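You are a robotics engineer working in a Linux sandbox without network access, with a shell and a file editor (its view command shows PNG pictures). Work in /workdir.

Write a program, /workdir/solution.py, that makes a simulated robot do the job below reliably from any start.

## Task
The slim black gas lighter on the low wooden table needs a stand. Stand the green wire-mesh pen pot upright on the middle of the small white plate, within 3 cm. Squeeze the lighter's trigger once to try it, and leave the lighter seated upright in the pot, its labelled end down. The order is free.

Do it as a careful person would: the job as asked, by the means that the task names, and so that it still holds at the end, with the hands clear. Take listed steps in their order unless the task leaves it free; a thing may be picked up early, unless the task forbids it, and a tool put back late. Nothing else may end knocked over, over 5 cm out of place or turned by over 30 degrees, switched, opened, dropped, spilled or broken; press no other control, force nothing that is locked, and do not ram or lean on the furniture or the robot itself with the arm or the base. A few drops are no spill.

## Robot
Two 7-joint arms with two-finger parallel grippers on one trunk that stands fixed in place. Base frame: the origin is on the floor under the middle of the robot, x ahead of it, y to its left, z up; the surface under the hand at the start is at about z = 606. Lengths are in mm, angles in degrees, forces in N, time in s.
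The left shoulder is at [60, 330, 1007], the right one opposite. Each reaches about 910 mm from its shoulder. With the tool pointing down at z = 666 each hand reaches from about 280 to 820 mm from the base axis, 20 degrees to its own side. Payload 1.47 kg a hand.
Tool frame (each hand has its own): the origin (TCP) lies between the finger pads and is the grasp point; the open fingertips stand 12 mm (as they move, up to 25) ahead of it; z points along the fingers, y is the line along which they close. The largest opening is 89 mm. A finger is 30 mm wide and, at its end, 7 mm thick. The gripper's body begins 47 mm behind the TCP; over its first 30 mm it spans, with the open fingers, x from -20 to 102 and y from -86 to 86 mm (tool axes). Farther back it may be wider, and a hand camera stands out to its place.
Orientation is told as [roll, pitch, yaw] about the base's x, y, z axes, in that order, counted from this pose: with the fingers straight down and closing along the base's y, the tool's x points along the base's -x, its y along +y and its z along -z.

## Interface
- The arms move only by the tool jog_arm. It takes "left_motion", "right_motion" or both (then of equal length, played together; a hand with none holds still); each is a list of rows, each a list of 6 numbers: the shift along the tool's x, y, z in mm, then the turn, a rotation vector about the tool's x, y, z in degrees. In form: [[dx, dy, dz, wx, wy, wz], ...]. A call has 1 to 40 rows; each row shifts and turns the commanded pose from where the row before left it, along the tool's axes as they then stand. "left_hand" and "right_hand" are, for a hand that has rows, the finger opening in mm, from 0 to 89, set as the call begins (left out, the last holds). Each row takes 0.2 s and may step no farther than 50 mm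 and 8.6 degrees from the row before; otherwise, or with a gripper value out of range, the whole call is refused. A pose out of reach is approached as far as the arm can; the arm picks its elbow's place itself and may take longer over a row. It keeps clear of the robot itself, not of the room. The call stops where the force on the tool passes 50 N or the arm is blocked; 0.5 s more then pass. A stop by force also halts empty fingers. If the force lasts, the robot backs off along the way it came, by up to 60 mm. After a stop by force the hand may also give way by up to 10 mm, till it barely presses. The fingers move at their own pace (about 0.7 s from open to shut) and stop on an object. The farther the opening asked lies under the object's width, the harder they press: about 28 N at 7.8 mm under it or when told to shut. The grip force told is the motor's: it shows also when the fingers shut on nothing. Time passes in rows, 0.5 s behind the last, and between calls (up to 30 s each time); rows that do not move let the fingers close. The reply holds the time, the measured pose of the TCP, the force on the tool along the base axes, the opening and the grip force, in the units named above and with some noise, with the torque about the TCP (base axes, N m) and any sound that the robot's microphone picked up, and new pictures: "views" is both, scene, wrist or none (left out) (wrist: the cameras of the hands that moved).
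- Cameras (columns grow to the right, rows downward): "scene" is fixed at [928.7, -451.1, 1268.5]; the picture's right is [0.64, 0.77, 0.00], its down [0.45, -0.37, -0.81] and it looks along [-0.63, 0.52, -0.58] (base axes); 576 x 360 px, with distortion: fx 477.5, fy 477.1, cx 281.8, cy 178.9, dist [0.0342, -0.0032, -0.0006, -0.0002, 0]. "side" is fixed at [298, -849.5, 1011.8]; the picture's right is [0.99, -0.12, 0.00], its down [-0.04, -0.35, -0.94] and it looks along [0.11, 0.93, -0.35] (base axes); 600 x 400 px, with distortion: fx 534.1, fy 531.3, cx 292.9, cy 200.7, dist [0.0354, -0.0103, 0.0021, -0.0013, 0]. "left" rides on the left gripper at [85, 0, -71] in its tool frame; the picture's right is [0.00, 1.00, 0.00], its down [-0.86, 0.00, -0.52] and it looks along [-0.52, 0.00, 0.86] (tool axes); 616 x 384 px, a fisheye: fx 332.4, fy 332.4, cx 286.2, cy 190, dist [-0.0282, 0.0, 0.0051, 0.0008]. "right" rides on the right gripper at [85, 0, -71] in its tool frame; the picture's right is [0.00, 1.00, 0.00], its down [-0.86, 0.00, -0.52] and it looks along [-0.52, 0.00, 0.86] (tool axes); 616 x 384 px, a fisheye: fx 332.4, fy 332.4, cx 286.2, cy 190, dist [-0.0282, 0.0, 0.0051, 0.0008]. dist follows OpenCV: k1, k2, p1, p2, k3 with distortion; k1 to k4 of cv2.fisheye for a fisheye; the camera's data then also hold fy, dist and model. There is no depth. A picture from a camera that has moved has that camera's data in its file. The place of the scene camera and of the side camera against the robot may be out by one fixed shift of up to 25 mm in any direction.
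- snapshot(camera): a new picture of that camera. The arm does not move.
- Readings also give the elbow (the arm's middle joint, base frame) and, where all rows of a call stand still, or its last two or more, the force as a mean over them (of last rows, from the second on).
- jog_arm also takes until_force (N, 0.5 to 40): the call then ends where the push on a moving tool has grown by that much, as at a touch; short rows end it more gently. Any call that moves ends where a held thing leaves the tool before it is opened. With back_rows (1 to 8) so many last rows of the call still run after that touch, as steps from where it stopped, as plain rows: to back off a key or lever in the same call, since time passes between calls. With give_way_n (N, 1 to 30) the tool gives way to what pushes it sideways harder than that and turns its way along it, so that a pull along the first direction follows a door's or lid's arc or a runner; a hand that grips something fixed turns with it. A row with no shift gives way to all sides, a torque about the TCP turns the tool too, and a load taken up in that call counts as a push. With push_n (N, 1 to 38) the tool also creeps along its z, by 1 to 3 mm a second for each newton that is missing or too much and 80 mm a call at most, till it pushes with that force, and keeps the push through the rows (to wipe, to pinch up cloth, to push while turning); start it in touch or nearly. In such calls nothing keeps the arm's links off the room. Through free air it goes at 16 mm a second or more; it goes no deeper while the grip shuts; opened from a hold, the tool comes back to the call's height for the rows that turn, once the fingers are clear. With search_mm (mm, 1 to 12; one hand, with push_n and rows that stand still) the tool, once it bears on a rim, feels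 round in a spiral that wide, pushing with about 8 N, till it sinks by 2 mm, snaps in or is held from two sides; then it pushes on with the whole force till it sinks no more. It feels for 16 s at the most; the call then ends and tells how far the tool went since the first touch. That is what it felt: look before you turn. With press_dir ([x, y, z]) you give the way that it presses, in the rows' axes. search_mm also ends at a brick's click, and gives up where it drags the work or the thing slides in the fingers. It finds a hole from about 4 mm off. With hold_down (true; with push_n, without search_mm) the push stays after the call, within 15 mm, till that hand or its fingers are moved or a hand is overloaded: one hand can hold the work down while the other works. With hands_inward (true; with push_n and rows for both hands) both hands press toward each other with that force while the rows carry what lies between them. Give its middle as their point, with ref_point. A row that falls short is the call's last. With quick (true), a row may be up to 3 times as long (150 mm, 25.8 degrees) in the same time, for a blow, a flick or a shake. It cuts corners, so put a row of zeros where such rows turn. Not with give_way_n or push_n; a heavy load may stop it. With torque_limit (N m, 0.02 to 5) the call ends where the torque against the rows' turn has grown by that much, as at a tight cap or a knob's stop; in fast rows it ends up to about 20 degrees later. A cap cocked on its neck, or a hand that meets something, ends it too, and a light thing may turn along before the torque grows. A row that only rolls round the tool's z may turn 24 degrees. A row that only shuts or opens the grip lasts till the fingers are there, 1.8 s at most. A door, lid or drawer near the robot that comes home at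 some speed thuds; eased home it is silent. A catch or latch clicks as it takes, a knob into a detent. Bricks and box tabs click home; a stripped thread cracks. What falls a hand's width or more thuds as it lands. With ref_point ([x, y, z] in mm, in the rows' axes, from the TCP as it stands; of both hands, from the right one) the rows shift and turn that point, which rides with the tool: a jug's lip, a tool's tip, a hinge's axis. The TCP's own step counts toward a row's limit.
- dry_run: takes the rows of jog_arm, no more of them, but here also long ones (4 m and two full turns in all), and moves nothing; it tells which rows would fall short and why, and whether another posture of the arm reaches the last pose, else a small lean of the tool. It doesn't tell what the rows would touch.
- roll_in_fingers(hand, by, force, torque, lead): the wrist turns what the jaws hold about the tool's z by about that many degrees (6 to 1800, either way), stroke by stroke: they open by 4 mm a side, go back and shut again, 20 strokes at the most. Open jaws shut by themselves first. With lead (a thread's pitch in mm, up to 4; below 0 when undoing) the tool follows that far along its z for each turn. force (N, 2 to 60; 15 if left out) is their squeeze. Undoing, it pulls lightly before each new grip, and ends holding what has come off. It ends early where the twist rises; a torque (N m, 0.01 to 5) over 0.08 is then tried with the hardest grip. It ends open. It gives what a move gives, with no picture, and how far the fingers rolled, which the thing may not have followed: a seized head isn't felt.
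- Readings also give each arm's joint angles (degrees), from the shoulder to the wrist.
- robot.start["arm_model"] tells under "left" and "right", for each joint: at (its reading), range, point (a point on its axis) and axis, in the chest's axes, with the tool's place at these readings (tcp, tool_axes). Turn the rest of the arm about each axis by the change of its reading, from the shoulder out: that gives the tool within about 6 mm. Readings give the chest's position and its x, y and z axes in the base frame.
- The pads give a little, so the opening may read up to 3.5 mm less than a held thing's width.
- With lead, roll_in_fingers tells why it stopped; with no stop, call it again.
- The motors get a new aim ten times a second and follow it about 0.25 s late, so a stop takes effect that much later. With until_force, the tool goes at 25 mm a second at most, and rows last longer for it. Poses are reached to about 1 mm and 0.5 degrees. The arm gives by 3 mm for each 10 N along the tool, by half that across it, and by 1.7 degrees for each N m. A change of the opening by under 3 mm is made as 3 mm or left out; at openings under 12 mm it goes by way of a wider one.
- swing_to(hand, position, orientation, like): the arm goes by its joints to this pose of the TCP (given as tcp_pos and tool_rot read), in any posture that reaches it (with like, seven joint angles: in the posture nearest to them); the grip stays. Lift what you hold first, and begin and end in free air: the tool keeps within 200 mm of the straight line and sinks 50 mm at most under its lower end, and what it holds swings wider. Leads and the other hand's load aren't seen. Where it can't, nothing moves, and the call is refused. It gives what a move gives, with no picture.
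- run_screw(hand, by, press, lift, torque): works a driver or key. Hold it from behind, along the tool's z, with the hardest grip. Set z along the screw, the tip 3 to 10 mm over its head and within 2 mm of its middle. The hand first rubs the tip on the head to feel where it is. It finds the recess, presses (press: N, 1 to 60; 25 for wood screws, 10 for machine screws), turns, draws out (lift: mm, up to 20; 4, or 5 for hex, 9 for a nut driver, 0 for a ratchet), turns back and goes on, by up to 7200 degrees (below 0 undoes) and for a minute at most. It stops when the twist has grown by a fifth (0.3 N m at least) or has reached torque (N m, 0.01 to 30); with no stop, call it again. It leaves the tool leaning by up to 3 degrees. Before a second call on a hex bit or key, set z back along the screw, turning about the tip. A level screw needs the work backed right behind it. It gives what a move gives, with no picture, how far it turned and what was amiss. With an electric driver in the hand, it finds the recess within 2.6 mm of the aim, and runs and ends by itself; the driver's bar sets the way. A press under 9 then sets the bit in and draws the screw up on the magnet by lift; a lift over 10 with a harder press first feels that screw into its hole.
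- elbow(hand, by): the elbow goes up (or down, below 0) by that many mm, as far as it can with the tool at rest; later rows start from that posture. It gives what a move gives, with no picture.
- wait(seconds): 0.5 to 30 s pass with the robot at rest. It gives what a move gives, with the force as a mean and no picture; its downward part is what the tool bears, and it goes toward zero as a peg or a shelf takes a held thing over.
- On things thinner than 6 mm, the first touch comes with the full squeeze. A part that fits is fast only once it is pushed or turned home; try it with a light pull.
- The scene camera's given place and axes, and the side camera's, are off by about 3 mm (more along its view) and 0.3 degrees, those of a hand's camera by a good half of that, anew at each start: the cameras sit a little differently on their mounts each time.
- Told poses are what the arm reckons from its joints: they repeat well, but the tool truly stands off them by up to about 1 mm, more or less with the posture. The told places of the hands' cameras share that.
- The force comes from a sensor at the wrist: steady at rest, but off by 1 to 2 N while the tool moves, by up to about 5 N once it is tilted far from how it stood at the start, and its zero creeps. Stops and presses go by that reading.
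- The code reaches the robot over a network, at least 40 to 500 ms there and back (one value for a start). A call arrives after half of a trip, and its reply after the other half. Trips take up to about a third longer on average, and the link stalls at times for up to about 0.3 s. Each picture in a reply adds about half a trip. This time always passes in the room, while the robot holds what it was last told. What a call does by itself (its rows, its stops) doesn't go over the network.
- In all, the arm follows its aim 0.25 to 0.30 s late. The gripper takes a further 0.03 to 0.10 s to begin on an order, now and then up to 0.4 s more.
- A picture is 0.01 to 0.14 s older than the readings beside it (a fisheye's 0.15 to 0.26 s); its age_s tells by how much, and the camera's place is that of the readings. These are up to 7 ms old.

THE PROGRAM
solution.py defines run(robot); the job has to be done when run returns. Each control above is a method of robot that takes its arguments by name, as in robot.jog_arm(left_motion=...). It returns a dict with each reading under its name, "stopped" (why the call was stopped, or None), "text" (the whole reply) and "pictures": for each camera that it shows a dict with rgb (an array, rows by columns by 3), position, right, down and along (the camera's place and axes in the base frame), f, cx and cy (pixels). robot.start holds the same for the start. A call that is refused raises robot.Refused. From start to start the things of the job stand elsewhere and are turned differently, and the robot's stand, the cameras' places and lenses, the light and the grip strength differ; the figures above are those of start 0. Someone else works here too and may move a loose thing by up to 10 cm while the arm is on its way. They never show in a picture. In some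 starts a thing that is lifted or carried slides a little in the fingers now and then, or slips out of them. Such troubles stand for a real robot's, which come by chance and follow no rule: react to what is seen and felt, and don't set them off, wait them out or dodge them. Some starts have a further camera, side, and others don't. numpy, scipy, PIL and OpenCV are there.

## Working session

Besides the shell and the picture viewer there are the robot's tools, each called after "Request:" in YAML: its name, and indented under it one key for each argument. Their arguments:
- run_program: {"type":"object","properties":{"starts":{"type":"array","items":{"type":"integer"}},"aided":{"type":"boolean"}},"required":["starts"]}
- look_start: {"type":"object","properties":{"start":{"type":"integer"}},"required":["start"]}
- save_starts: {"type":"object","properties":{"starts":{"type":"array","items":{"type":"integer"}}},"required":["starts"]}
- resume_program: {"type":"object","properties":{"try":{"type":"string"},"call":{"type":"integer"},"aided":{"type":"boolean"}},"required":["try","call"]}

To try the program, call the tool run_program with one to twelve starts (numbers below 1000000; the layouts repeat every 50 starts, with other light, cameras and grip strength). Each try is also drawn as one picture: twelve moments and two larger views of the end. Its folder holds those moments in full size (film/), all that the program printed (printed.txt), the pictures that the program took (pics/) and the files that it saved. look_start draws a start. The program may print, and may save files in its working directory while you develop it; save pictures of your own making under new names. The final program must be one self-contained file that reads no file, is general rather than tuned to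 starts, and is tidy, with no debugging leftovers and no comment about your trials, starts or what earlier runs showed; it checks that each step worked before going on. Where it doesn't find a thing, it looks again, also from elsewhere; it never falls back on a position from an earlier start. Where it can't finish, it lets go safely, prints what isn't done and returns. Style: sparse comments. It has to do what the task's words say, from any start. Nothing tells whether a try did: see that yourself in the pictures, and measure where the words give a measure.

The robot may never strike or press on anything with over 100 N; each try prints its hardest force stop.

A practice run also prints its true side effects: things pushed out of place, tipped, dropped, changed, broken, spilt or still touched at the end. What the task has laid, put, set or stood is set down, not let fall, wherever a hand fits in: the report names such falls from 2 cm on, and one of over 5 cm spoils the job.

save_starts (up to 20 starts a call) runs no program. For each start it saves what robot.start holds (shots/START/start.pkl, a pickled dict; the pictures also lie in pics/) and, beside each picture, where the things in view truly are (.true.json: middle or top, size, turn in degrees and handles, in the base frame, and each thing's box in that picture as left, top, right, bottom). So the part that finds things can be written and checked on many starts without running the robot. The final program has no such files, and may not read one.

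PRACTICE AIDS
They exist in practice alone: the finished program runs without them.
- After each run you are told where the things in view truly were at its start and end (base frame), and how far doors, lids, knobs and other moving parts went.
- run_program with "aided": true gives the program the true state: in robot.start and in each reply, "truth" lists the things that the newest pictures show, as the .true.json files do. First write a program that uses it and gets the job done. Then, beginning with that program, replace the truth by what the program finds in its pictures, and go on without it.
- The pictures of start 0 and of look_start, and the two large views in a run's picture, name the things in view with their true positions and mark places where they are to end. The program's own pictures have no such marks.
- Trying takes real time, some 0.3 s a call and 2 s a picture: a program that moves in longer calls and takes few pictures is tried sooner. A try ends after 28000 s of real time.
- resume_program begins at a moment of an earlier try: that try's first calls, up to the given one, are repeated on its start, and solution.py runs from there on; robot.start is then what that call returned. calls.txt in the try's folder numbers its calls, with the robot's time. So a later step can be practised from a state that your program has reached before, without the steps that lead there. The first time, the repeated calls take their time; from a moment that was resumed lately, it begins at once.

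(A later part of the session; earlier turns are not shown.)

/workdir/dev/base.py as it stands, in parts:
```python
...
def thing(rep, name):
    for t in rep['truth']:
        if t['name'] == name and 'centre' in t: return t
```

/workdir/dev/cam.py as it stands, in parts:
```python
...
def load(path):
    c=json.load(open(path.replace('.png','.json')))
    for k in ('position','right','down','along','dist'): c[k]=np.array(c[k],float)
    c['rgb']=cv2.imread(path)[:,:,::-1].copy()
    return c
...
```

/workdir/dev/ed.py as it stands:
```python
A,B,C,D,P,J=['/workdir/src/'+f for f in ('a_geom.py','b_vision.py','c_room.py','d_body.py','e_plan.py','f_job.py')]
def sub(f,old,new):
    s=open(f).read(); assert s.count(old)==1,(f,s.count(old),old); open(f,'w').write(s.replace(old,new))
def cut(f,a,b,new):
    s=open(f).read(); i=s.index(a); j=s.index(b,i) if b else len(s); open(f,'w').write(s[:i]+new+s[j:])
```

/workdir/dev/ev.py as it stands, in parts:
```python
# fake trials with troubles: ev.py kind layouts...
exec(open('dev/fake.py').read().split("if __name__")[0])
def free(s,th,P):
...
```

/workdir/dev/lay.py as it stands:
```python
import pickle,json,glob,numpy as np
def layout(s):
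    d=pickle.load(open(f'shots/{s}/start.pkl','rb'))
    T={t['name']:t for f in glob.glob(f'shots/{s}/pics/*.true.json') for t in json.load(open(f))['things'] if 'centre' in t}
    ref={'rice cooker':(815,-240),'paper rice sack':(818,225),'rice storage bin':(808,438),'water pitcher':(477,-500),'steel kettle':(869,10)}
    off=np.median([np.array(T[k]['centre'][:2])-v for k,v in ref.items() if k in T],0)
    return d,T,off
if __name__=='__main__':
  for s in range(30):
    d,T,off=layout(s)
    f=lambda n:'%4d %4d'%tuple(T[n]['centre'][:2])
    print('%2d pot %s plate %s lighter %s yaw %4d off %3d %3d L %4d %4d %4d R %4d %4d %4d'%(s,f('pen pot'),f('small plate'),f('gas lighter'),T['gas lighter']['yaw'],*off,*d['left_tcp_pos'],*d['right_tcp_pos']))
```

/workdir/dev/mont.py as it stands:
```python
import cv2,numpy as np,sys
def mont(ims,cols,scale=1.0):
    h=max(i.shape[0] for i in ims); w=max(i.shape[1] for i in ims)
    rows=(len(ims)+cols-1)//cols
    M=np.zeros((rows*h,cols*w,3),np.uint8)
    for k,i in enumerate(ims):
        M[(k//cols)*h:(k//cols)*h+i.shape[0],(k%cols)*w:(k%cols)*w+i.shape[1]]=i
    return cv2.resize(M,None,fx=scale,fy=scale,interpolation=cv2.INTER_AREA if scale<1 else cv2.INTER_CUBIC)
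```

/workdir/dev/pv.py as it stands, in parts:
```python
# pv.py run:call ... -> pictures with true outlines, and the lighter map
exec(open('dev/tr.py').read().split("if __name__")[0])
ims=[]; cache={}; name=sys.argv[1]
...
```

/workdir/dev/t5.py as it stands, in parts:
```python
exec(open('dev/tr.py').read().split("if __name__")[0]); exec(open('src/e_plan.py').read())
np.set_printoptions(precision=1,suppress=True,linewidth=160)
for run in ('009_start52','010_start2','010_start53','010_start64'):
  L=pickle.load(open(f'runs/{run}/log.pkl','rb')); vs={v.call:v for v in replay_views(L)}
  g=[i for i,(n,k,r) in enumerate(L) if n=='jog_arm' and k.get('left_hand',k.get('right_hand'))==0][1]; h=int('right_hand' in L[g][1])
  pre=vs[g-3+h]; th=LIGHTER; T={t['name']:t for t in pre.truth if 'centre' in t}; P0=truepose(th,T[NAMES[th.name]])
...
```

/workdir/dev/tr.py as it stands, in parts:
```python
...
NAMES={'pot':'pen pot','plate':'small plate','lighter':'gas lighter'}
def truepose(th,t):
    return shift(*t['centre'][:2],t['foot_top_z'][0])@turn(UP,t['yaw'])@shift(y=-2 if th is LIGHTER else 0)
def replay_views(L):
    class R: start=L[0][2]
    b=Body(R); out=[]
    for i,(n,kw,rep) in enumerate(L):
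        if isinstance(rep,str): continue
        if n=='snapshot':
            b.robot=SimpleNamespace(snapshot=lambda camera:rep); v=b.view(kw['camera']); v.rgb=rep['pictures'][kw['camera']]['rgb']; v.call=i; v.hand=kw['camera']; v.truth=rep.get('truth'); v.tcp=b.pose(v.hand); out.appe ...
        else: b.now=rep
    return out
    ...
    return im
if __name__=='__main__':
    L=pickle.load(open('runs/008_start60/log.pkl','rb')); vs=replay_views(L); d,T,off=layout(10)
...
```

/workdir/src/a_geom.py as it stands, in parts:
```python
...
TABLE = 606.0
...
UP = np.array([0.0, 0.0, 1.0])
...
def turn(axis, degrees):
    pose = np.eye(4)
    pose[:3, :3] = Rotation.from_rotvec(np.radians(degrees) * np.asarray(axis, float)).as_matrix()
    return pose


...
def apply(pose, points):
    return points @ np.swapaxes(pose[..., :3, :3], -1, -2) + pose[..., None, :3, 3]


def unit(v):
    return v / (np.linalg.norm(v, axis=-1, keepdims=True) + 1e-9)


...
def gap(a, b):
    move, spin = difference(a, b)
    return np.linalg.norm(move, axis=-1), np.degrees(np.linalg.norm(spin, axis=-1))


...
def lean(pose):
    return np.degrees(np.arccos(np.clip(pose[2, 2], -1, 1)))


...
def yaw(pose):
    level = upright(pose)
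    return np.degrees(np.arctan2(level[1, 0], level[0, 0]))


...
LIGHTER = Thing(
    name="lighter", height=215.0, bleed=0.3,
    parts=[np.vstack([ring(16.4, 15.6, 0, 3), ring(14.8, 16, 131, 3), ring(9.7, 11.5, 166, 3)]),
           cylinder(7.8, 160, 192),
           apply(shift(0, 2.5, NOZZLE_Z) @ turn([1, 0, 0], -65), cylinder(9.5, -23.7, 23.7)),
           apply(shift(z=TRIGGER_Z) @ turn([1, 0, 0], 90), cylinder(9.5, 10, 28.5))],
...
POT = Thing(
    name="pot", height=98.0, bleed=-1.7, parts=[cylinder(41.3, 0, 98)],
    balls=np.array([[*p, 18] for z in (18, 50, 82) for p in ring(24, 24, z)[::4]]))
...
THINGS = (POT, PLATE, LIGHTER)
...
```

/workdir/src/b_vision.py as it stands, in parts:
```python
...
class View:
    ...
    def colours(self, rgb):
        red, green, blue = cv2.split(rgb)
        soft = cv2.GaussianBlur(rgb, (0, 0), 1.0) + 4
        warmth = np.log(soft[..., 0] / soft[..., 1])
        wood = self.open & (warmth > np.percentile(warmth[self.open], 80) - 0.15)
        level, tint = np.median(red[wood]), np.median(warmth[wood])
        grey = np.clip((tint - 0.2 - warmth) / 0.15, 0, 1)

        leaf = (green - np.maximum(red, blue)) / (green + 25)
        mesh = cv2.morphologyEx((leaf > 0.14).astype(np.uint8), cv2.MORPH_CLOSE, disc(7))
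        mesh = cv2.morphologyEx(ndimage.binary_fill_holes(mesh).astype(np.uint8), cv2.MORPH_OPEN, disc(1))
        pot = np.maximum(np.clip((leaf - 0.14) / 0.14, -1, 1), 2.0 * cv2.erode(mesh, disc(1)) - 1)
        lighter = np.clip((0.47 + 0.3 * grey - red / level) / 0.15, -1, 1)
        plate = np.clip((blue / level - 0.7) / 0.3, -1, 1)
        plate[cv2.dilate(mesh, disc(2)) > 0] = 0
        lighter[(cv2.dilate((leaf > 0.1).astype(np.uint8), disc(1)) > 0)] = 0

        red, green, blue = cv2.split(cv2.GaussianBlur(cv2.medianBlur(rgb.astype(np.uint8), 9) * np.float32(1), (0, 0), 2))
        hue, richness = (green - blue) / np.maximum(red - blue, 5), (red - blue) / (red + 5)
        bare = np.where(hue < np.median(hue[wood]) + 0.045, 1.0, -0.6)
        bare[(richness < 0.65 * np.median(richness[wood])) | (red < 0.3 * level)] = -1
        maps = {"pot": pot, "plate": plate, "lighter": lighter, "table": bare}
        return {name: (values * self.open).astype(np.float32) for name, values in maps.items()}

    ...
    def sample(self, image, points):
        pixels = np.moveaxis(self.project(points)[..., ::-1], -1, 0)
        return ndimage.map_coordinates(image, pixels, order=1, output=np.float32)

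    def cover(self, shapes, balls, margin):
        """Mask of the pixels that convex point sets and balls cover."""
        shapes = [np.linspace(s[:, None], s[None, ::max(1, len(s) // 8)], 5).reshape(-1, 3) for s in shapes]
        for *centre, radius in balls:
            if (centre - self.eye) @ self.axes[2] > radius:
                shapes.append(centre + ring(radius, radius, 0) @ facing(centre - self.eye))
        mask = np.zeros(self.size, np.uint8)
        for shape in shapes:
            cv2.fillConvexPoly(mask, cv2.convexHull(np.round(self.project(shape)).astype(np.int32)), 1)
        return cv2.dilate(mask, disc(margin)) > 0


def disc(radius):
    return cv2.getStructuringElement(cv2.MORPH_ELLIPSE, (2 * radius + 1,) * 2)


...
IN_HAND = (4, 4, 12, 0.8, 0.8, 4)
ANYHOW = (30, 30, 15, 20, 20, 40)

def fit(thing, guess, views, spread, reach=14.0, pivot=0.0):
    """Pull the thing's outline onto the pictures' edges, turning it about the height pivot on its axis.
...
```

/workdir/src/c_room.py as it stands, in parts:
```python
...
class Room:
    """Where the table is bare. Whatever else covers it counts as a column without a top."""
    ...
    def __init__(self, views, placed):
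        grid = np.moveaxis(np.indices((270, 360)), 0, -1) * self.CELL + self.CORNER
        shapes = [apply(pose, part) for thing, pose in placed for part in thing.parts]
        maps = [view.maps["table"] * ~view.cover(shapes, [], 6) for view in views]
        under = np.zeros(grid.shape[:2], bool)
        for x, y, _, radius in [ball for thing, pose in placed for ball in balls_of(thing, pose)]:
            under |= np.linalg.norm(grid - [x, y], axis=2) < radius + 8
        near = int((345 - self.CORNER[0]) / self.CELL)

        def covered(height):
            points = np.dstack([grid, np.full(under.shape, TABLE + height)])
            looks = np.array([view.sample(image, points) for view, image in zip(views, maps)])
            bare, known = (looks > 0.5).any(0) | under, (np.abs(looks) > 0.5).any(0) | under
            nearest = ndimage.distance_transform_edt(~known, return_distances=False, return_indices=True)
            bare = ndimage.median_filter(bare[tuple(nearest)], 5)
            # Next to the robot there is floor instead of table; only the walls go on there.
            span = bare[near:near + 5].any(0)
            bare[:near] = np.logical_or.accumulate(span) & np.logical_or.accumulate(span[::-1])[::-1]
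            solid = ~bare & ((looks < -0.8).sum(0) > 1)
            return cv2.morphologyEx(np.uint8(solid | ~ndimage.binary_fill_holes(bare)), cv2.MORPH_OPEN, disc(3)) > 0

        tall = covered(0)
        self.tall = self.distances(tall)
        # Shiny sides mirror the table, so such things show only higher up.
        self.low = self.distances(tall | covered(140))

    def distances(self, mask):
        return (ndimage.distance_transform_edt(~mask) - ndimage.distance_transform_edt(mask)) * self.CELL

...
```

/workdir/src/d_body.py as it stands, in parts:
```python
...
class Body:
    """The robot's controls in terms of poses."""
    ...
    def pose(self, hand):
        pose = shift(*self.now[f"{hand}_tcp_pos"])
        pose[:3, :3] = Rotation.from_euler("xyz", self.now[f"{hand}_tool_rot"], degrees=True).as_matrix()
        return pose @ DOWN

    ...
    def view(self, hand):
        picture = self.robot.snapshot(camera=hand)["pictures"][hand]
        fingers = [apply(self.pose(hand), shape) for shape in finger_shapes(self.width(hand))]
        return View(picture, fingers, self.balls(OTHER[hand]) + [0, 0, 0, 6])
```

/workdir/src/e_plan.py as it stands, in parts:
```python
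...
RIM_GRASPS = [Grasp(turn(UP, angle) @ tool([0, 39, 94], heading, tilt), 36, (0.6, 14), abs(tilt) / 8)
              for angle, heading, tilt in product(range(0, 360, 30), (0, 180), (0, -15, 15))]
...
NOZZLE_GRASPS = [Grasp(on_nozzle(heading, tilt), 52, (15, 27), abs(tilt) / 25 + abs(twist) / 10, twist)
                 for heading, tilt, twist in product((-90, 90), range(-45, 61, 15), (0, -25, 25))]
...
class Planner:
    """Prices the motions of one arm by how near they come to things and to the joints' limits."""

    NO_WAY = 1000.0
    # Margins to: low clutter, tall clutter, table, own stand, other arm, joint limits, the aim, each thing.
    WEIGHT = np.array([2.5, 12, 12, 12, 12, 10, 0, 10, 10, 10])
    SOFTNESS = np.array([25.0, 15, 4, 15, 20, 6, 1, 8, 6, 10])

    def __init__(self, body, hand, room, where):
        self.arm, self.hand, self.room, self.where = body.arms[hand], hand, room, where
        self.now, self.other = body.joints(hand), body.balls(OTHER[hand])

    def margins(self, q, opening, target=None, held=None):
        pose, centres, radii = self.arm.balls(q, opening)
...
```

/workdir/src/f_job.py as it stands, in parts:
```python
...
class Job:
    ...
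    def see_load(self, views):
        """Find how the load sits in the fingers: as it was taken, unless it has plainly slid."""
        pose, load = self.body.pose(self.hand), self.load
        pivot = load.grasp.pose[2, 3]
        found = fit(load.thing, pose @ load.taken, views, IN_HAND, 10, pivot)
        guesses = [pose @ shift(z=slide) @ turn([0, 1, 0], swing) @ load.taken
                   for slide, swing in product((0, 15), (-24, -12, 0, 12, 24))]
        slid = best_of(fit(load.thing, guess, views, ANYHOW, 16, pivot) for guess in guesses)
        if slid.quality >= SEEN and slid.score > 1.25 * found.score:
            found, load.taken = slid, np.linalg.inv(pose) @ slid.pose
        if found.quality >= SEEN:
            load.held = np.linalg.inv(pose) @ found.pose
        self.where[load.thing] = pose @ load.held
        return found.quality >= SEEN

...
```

View /workdir/v/a.png

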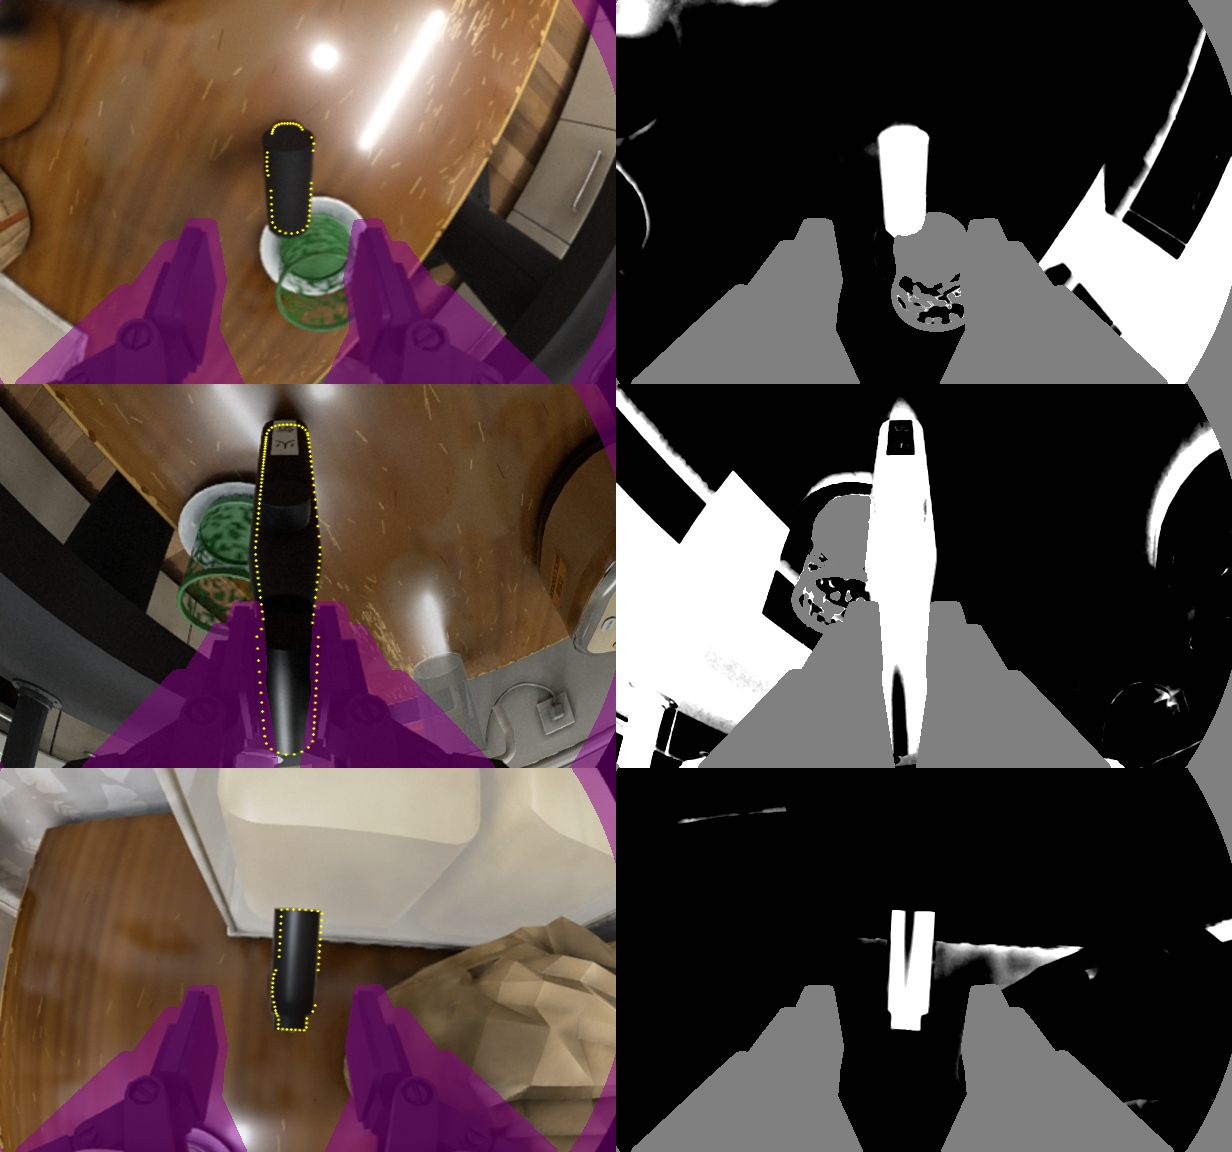

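```bash
cd /workdir && cat > dev/t6.py <<'EOF'
exec(open('dev/tr.py').read().split("if __name__")[0])
src=open('src/c_room.py').read().replace("        tall = covered(0)\n","        tall = covered(0); self.sl=[tall]+[covered(h) for h in (50,100,140)]\n"); exec(src)
ims=[]
for s in (27,18,10,28,24,2):
    vs=replay_views(pickle.load(open(f'runs/011_start{s}/log.pkl','rb')))[2:8]; d,T,off=layout(s)
    placed=[(th,truepose(th,T[NAMES[th.name]])) for th in THINGS]; r=Room(vs,placed)
    im=np.zeros(r.tall.shape+(3,),np.uint8); im[:]=(60,110,160)
    for m,c in zip(r.sl[::-1],((150,150,0),(0,160,0),(0,200,200),(200,200,200))): im[m]=c
    im=cv2.resize(im,None,fx=4,fy=4,interpolation=cv2.INTER_NEAREST)
    P=lambda x,y:(int((y+off[1]+900)/1.25+2),int((x+off[0]+300)/1.25+2))
    for x0,y0,x1,y1 in ((608,350,1008,525),(630,-367,1000,-112)): cv2.rectangle(im,P(x0,y0),P(x1,y1),(0,0,255),1)
    cv2.polylines(im,[np.array([P(*(np.array([818,225])+turn(UP,-12)[:2,:2]@[a*78,b*67.5])) for a,b in ((1,1),(1,-1),(-1,-1),(-1,1))])],True,(0,0,255),1)
    cv2.circle(im,P(*(placed[2][1][:2,3]-off)),14,(0,0,0),-1)
    a=P(520,-130); b=P(900,420); ims.append(im[a[1]:b[1],a[0]:b[0]])
    if s==27: ex=np.ascontiguousarray(vs[2].rgb[:,:,::-1])
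h=min(i.shape[0] for i in ims); w=min(i.shape[1] for i in ims)
top=mont([i[:h,:w] for i in ims],3,1.0)
side=cv2.imread('start0/pics/000_side.png'); bot=np.zeros((400,top.shape[1],3),np.uint8); bot[:,:600]=side; bot[:384,620:1236]=ex
cv2.imwrite('v/a.png',np.vstack([top,bot]))
EOF
python dev/t6.py
```

```text
(no output)
```

View /workdir/v/a.png

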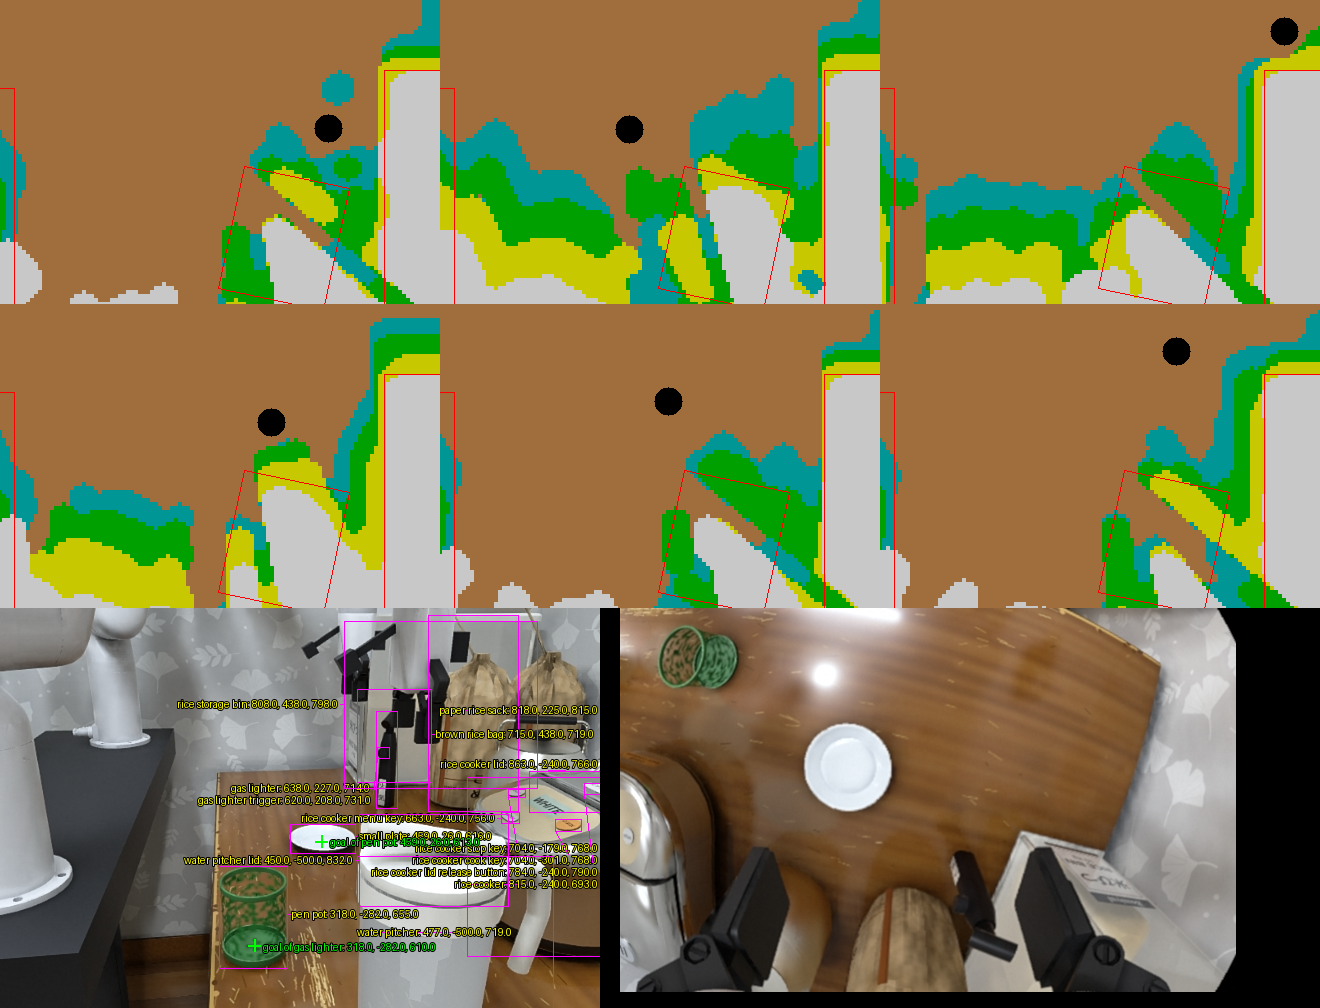

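```bash
cd /workdir && cat > dev/t7.py <<'EOF'
exec(open('dev/tr.py').read().split("if __name__")[0])
ims=[]
for s in (27,10,24):
    vs=replay_views(pickle.load(open(f'runs/011_start{s}/log.pkl','rb')))[2:8]; d,T,off=layout(s)
    g=np.moveaxis(np.indices((200,260)),0,-1)*2.+[540+off[0],-80+off[1]]; pts=np.dstack([g,np.full(g.shape[:2],TABLE)])
    row=[]; row2=[]
    for v in vs:
        im=np.dstack([v.sample(np.float32(v.rgb[...,c]),pts) for c in (2,1,0)]); m=v.sample(v.maps['table'],pts)
        im=np.uint8(np.clip(im*1.3,0,255)); im[m==0]//=4
        cs,_=cv2.findContours(np.uint8(m>.5),cv2.RETR_LIST,cv2.CHAIN_APPROX_NONE); cv2.drawContours(im,cs,-1,(0,255,0),1)
        cv2.polylines(im,[np.array([((np.array([818,225])+turn(UP,-12)[:2,:2]@[a*78,b*67.5]-[540,-80])/2)[::-1] for a,b in ((1,1),(1,-1),(-1,-1),(-1,1))]).astype(np.int32)],True,(0,0,255),1)
        row.append(im)
    ims+=[row[i] for i in (0,2,4,1,3)]
cv2.imwrite('v/a.png',mont(ims,5,1.0))
EOF
python dev/t7.py
```

```text
(no output)
```

View /workdir/v/a.png

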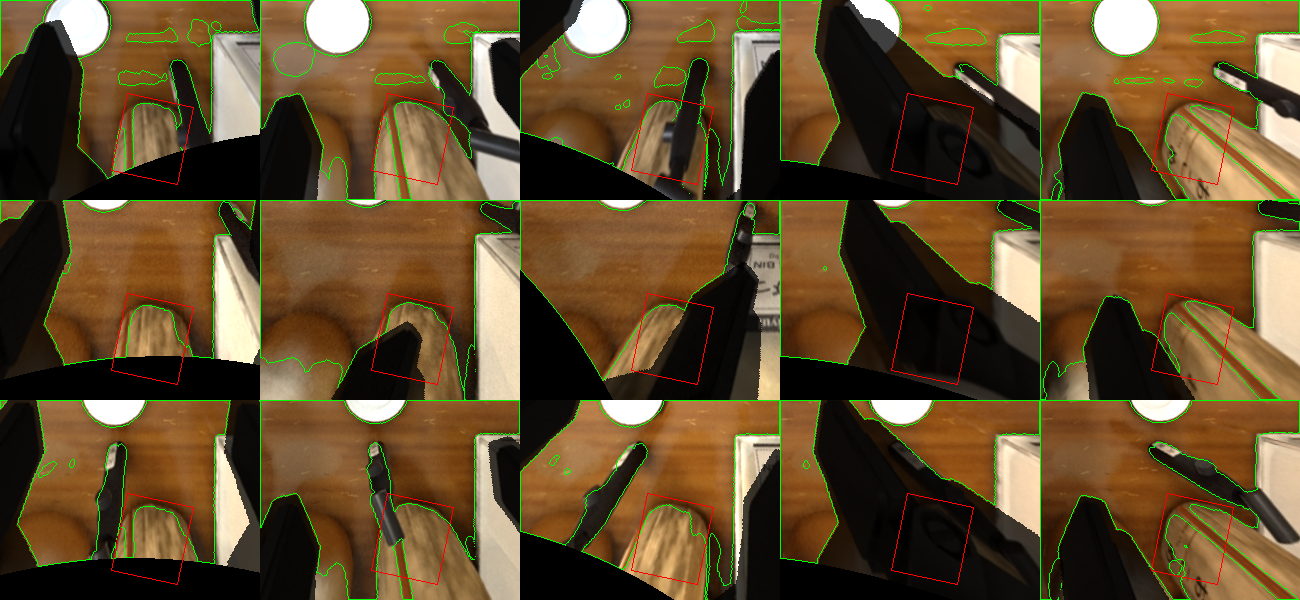

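```bash
cd /workdir && cat > /tmp/e.py <<'EOF'
exec(open('dev/ed.py').read())
cut(C,"            bare, known =","            nearest =",'''            off = np.array([morph(look < -0.5, cv2.MORPH_CLOSE, 2) for look in looks])
            bare = ((looks > 0.5) & ~off).any(0) | under
            known = bare | off.any(0)
''')
cut(C,"            solid = ~bare","    def distances",'''            plain = ~bare & ((looks < -0.8).sum(0) > 1)
            mask = morph(plain | ~ndimage.binary_fill_holes(bare), cv2.MORPH_OPEN, 3)
            return mask, morph(mask & known & (looks > -0.8).all(0), cv2.MORPH_OPEN, 2)

        # What has nearly the table's colour has vague edges, and may bulge over them.
        tall, vague = covered(0)
        tall |= morph(vague, cv2.MORPH_DILATE, 3)
        self.tall = self.distances(tall)
        # Shiny sides mirror the table, so such things show only higher up.
        self.low = self.distances(tall | covered(140)[0])

''')
sub(B,'''def disc(radius):
    return cv2.getStructuringElement(cv2.MORPH_ELLIPSE, (2 * radius + 1,) * 2)
''','''def morph(mask, operation, radius):
    disc = cv2.getStructuringElement(cv2.MORPH_ELLIPSE, (2 * radius + 1,) * 2)
    return cv2.morphologyEx(np.uint8(mask), operation, disc) > 0
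''')
cut(B,"        mesh = cv2.morphologyEx((leaf","        lighter = np.clip",'''        mesh = morph(ndimage.binary_fill_holes(morph(leaf > 0.14, cv2.MORPH_CLOSE, 7)), cv2.MORPH_OPEN, 1)
        pot = np.maximum(np.clip((leaf - 0.14) / 0.14, -1, 1), 2.0 * morph(mesh, cv2.MORPH_ERODE, 1) - 1)
''')
sub(B,"plate[cv2.dilate(mesh, disc(2)) > 0] = 0","plate[morph(mesh, cv2.MORPH_DILATE, 2)] = 0")
sub(B,"lighter[(cv2.dilate((leaf > 0.1).astype(np.uint8), disc(1)) > 0)] = 0","lighter[morph(leaf > 0.1, cv2.MORPH_DILATE, 1)] = 0")
sub(B,"return cv2.dilate(mask, disc(margin)) > 0","return morph(mask, cv2.MORPH_DILATE, margin)")
sub('dev/fake.py',"NAMES={","disc=lambda r:cv2.getStructuringElement(cv2.MORPH_ELLIPSE,(2*r+1,)*2)\nNAMES={")
EOF
python /tmp/e.py; cat > dev/t6.py <<'EOF'
exec(open('dev/tr.py').read().split("if __name__")[0])
ims=[]
for f in sorted(glob.glob('runs/01*/log.pkl'))[-int(sys.argv[1]):]:
    s=int(f.split('start')[1].split('/')[0])%50
    vs=replay_views(pickle.load(open(f,'rb'))[:16])[2:8]; d,T,off=layout(s)
    placed=[(th,truepose(th,T[NAMES[th.name]])) for th in THINGS]; r=Room(vs,placed)
    im=np.zeros(r.tall.shape+(3,),np.uint8); im[:]=(60,110,160); im[r.low<=0]=(150,150,0); im[r.tall<=0]=200
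    im=cv2.resize(im,None,fx=2,fy=2,interpolation=cv2.INTER_NEAREST)
    P=lambda x,y:(int((y+off[1]+900)/2.5+1),int((x+off[0]+300)/2.5+1))
    for x0,y0,x1,y1 in ((608,350,1008,525),(630,-367,1000,-112)): cv2.rectangle(im,P(x0,y0),P(x1,y1),(0,0,255),1)
    cv2.polylines(im,[np.array([P(*(np.array([818,225])+turn(UP,-12)[:2,:2]@[a*78,b*67.5])) for a,b in ((1,1),(1,-1),(-1,-1),(-1,1))])],True,(0,0,255),1)
    cv2.circle(im,P(477,-500),22,(0,0,255),1); cv2.circle(im,P(869,10),38,(0,0,255),1)
    cv2.circle(im,P(*(placed[2][1][:2,3]-off)),7,(0,0,0),-1)
    a=P(250,-600); ims.append(im[a[1]:a[1]+270,a[0]:a[0]+470])
cv2.imwrite('v/a.png',mont(ims,3,1.0))
EOF
python dev/t6.py 9
```

```text
(no output)
```

View /workdir/v/a.png

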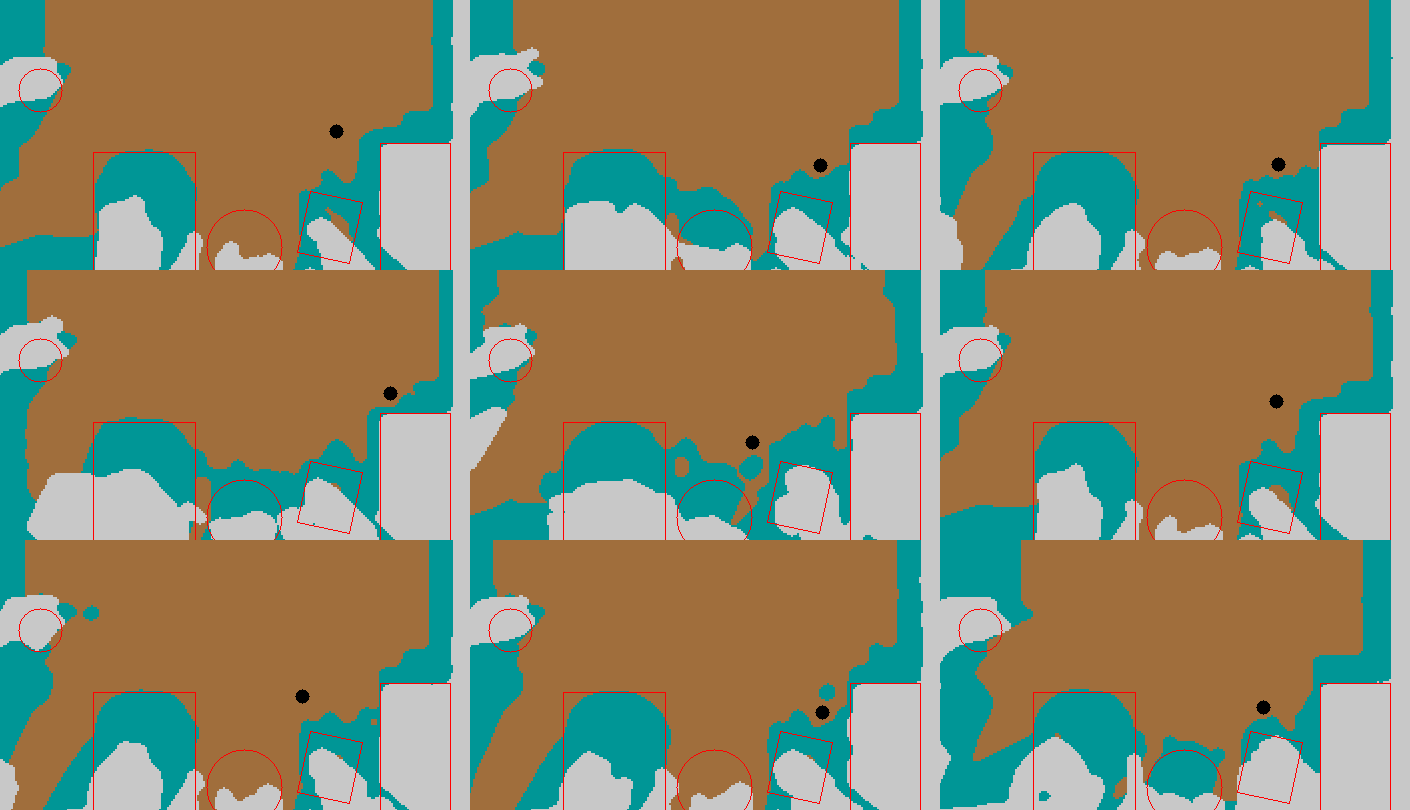

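```bash
cd /workdir && cat > /tmp/e.py <<'EOF'
exec(open('dev/ed.py').read())
cut(C,"            off = np.array([morph","            nearest =",'''            off = np.array([morph(look < -0.5, cv2.MORPH_CLOSE, 2) for look in looks])
            steep = np.array([unit(view.eye - points)[..., 2] ** 3 for view in views])
            seen_bare = (steep * (looks > 0.5) * ~off).max(0)
            bare = (seen_bare > trust * (steep * off).max(0)) | under
            known = bare | off.any(0)
''')
sub(C,"def covered(height):","def covered(height, trust):")
sub(C,"covered(0)","covered(0, 0.6)"); sub(C,"covered(140)","covered(140, 0)")
EOF
python /tmp/e.py; python dev/t6.py 9
```

```text
(no output)
```

View /workdir/v/a.png

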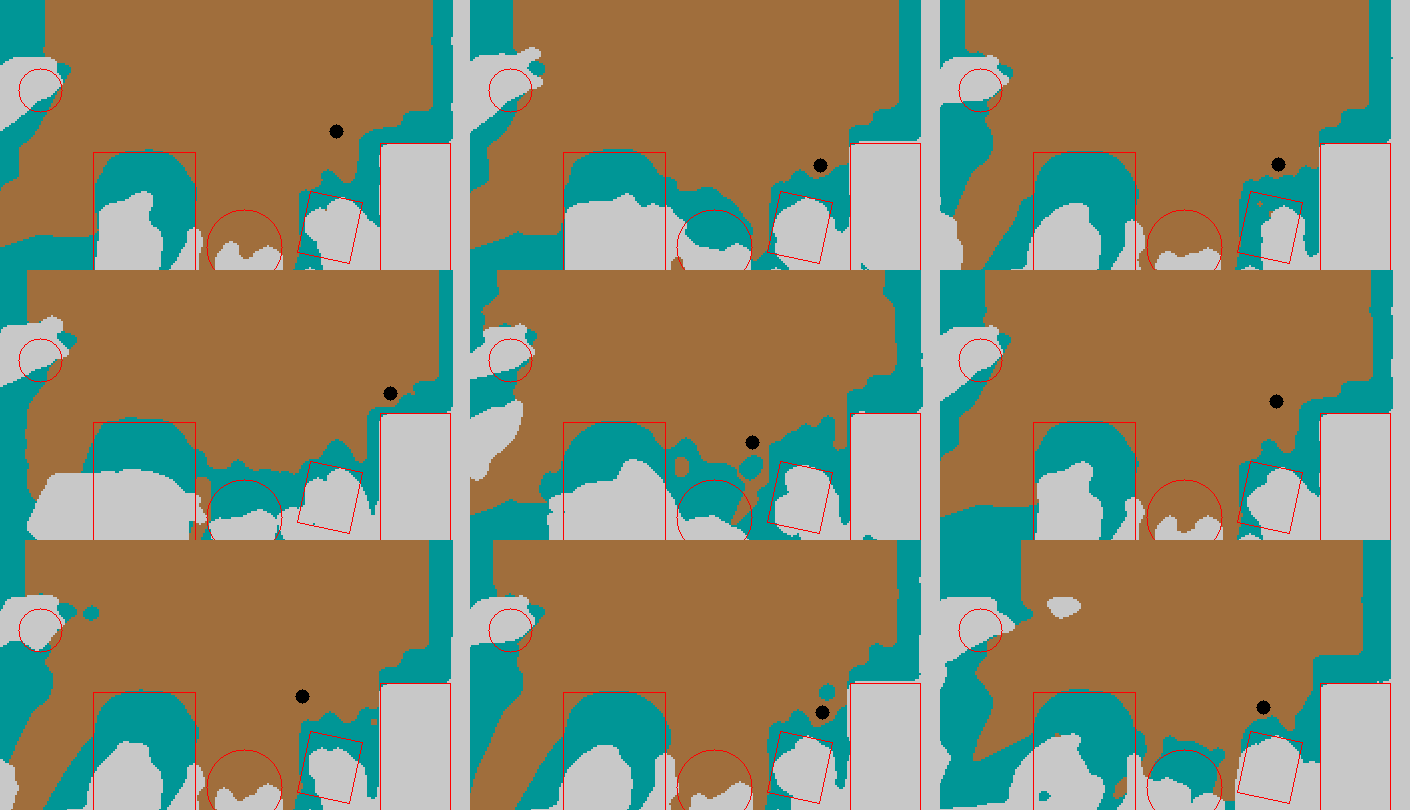

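```bash
cd /workdir && cat > /tmp/e.py <<'EOF'
exec(open('dev/ed.py').read())
cut(C,"            return mask, morph(","    def distances",'''            return mask, mask & (((looks < -0.8) * steep).sum(0) < 0.5 * (off * steep).sum(0))

        # Shiny sides mirror the table, so such things show only higher up.
        tall, low = covered(0, 0)[0], covered(140, 0)[0]
        # What has nearly the table's colour has vague edges: go by the steepest looks, and keep wide of it.
        vague = morph(covered(0, 0.75)[1] & morph(tall, cv2.MORPH_DILATE, 12), cv2.MORPH_OPEN, 3)
        tall |= morph(vague, cv2.MORPH_DILATE, 4) & morph(low, cv2.MORPH_CLOSE, 3)
        self.tall, self.low = self.distances(tall), self.distances(tall | low)

''')
sub(P,"WEIGHT = np.array([2.5, 12, 12,","WEIGHT = np.array([2.5, 22, 12,")
EOF
python /tmp/e.py; python dev/t6.py 9
```

```text
(no output)
```

View /workdir/v/a.png

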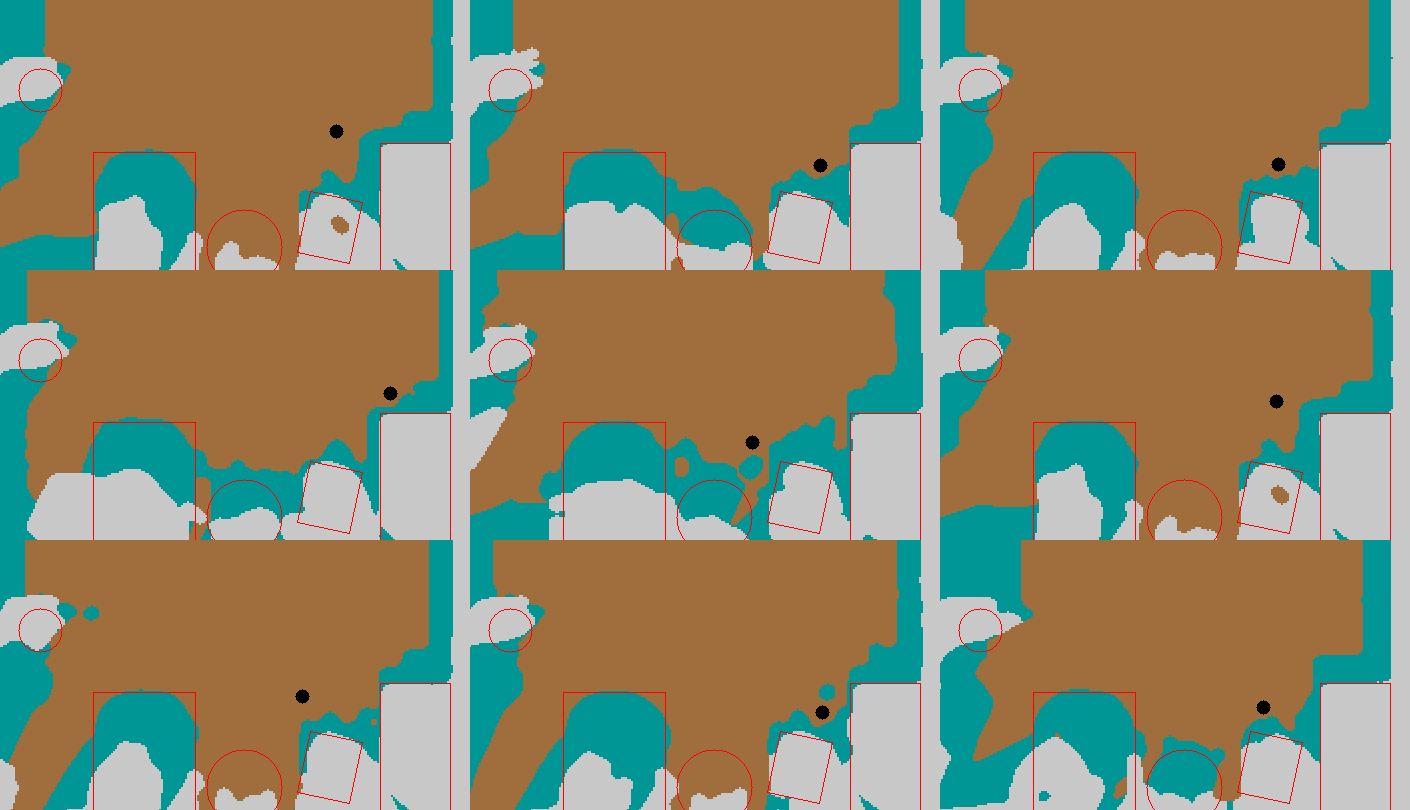

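```bash
cd /workdir && cat > dev/inhand.py <<'EOF'
exec(open('dev/tr.py').read().split("if __name__")[0]); exec(open('src/e_plan.py').read()); exec(open('src/f_job.py').read())
np.set_printoptions(precision=0,suppress=True,linewidth=160)
def cases(run):
    L=pickle.load(open(f'{run}/log.pkl','rb')); vs={v.call:v for v in replay_views(L)}; job=None; T={}
    for i,(n,k,r) in enumerate(L):
        if isinstance(r,str): continue
        if n=='snapshot':
            T.update({t['name']:t for t in r.get('truth') or [] if 'centre' in t})
            if job and k['camera']=='right' and i-1 in vs: yield i,job,[vs[i-1],vs[i]],T[NAMES[job.load.thing.name]]
            continue
        w=k.get('left_hand',k.get('right_hand'))
        if w: job=None
        if w==0 and T:
            h='left' if 'left_hand' in k else 'right'; job=Job.__new__(Job); job.body=Body.__new__(Body); job.body.now=r; job.hand=h; job.where={}
            th=POT if r[h+'_width']<14 else LIGHTER; t=T[NAMES[th.name]]
            if t['tilt']>4: job=None; continue
            loc=np.linalg.inv(truepose(th,t))@job.body.pose(h)
            if th is POT: loc=turn(UP,90-np.degrees(np.arctan2(loc[1,3],loc[0,3])))@loc
            g=min(RIM_GRASPS if th is POT else NOZZLE_GRASPS,key=lambda g:sum(gap(loc,g.aim))); held=np.linalg.inv(g.pose)
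            job.load=SimpleNamespace(thing=th,grasp=g,taken=held,held=held)
        if job: job.body.now=r
E=[]
for run in sys.argv[1:]:
    for i,job,V,t in cases(run):
        th=job.load.thing; job.see_load(V); P=job.where[th]; e=apply(P,np.array([[0,2*(th is LIGHTER),th.height/2]]))[0]-t['centre']
        dy=(yaw(P)-t['yaw']+180)%360-180 if th is LIGHTER else 0; E.append([th is POT,np.hypot(*e[:2]),abs(e[2]),abs(lean(P)-t['tilt']),abs(dy)])
        if E[-1][1]>5.5 or E[-1][2]>4 or E[-1][3]>1.6 or abs(dy)>5: print(run[5:],i,th.name,e,'lean %.1f/%d dyaw %.0f'%(lean(P),t['tilt'],dy),'slid',np.array(gap(job.load.held@job.load.grasp.pose,np.eye(4))))
E=np.array(E); np.set_printoptions(precision=2); print(len(E),'pot',E[E[:,0]==1,1:].mean(0),'lighter',E[E[:,0]==0,1:].mean(0))
EOF
python dev/inhand.py runs/01[01]_*; cat > /tmp/e.py <<'EOF'
exec(open('dev/ed.py').read())
sub(B,"ANYHOW = (","SLID = (8, 8, 15, 7, 7, 3)\nANYHOW = (")
sub(J,"fit(load.thing, guess, views, ANYHOW, 16, pivot)","fit(load.thing, guess, views, SLID, 16, pivot)")
EOF
python /tmp/e.py; python dev/inhand.py runs/01[01]_*
```

```text
010_start64 51 lighter [-3.  2.  2.] lean 8.4/5 dyaw -4 slid [15.  9.]
010_start64 54 lighter [-4.  3.  2.] lean 0.4/3 dyaw -4 slid [16. 10.]
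010_start64 57 lighter [-4.  3.  3.] lean 0.3/3 dyaw -4 slid [17. 10.]
011_start10 57 lighter [-1.  2. -1.] lean 5.1/5 dyaw 15 slid [20. 18.]
011_start10 75 lighter [-2.  3. -5.] lean 0.0/0 dyaw -0 slid [5. 0.]
011_start18 58 lighter [0. 1. 6.] lean 0.7/2 dyaw -1 slid [15.  3.]
011_start18 154 lighter [-1.  9. -3.] lean 0.5/1 dyaw 1 slid [4. 1.]
011_start2 66 lighter [-5. -4.  3.] lean 0.5/1 dyaw 1 slid [1. 1.]
011_start27 120 lighter [-2. -2. -7.] lean 0.1/0 dyaw -0 slid [8. 0.]
011_start27 123 lighter [-2. -2. -7.] lean 0.1/0 dyaw -0 slid [8. 0.]
011_start28 63 lighter [ -3.  -4. -16.] lean 4.2/0 dyaw 25 slid [24. 27.]
011_start28 67 lighter [ -2.  -4. -10.] lean 0.5/4 dyaw 26 slid [19. 27.]
011_start28 70 lighter [ -3.  -4. -10.] lean 0.2/4 dyaw 26 slid [20. 27.]
011_start28 89 lighter [-2.  4. -6.] lean 0.4/1 dyaw 0 slid [6. 0.]
011_start28 92 lighter [-3.  3. -6.] lean 0.2/1 dyaw 1 slid [6. 1.]
011_start28 95 lighter [-2.  3. -7.] lean 0.1/1 dyaw 0 slid [7. 0.]
58 pot [2.04 1.68 0.53 0.  ] lighter [3.6  3.32 1.   3.27]
010_start64 51 lighter [-2.  1.  1.] lean 6.8/5 dyaw -0 slid [12.  7.]
010_start64 54 lighter [-3.  2.  2.] lean 1.3/3 dyaw -1 slid [13.  7.]
011_start10 75 lighter [-2.  3. -5.] lean 0.0/0 dyaw -0 slid [5. 0.]
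011_start18 58 lighter [0. 1. 6.] lean 0.7/2 dyaw -1 slid [15.  3.]
011_start18 154 lighter [-1.  9. -3.] lean 0.5/1 dyaw 1 slid [4. 1.]
011_start2 66 lighter [-5. -4.  3.] lean 0.5/1 dyaw 1 slid [1. 1.]
011_start27 37 pot [-1.  3.  2.] lean 3.4/1 dyaw 0 slid [4. 3.]
011_start27 40 pot [-2.  3.  2.] lean 2.5/0 dyaw 0 slid [3. 3.]
011_start27 120 lighter [-2. -2. -7.] lean 0.1/0 dyaw -0 slid [8. 0.]
011_start27 123 lighter [-2. -2. -7.] lean 0.1/0 dyaw -0 slid [8. 0.]
011_start28 63 lighter [2. 6. 7.] lean 0.2/0 dyaw -1 slid [7. 0.]
011_start28 67 lighter [1. 7. 2.] lean 4.4/4 dyaw -1 slid [4. 1.]
011_start28 70 lighter [1. 6. 2.] lean 4.4/4 dyaw -1 slid [4. 1.]
011_start28 89 lighter [-2.  4. -6.] lean 0.4/1 dyaw 0 slid [6. 0.]
011_start28 92 lighter [-3.  3. -6.] lean 0.2/1 dyaw 1 slid [6. 1.]
011_start28 95 lighter [-2.  3. -7.] lean 0.1/1 dyaw 0 slid [7. 0.]
58 pot [2.14 1.67 0.72 0.  ] lighter [3.65 2.66 0.6  0.52]
```

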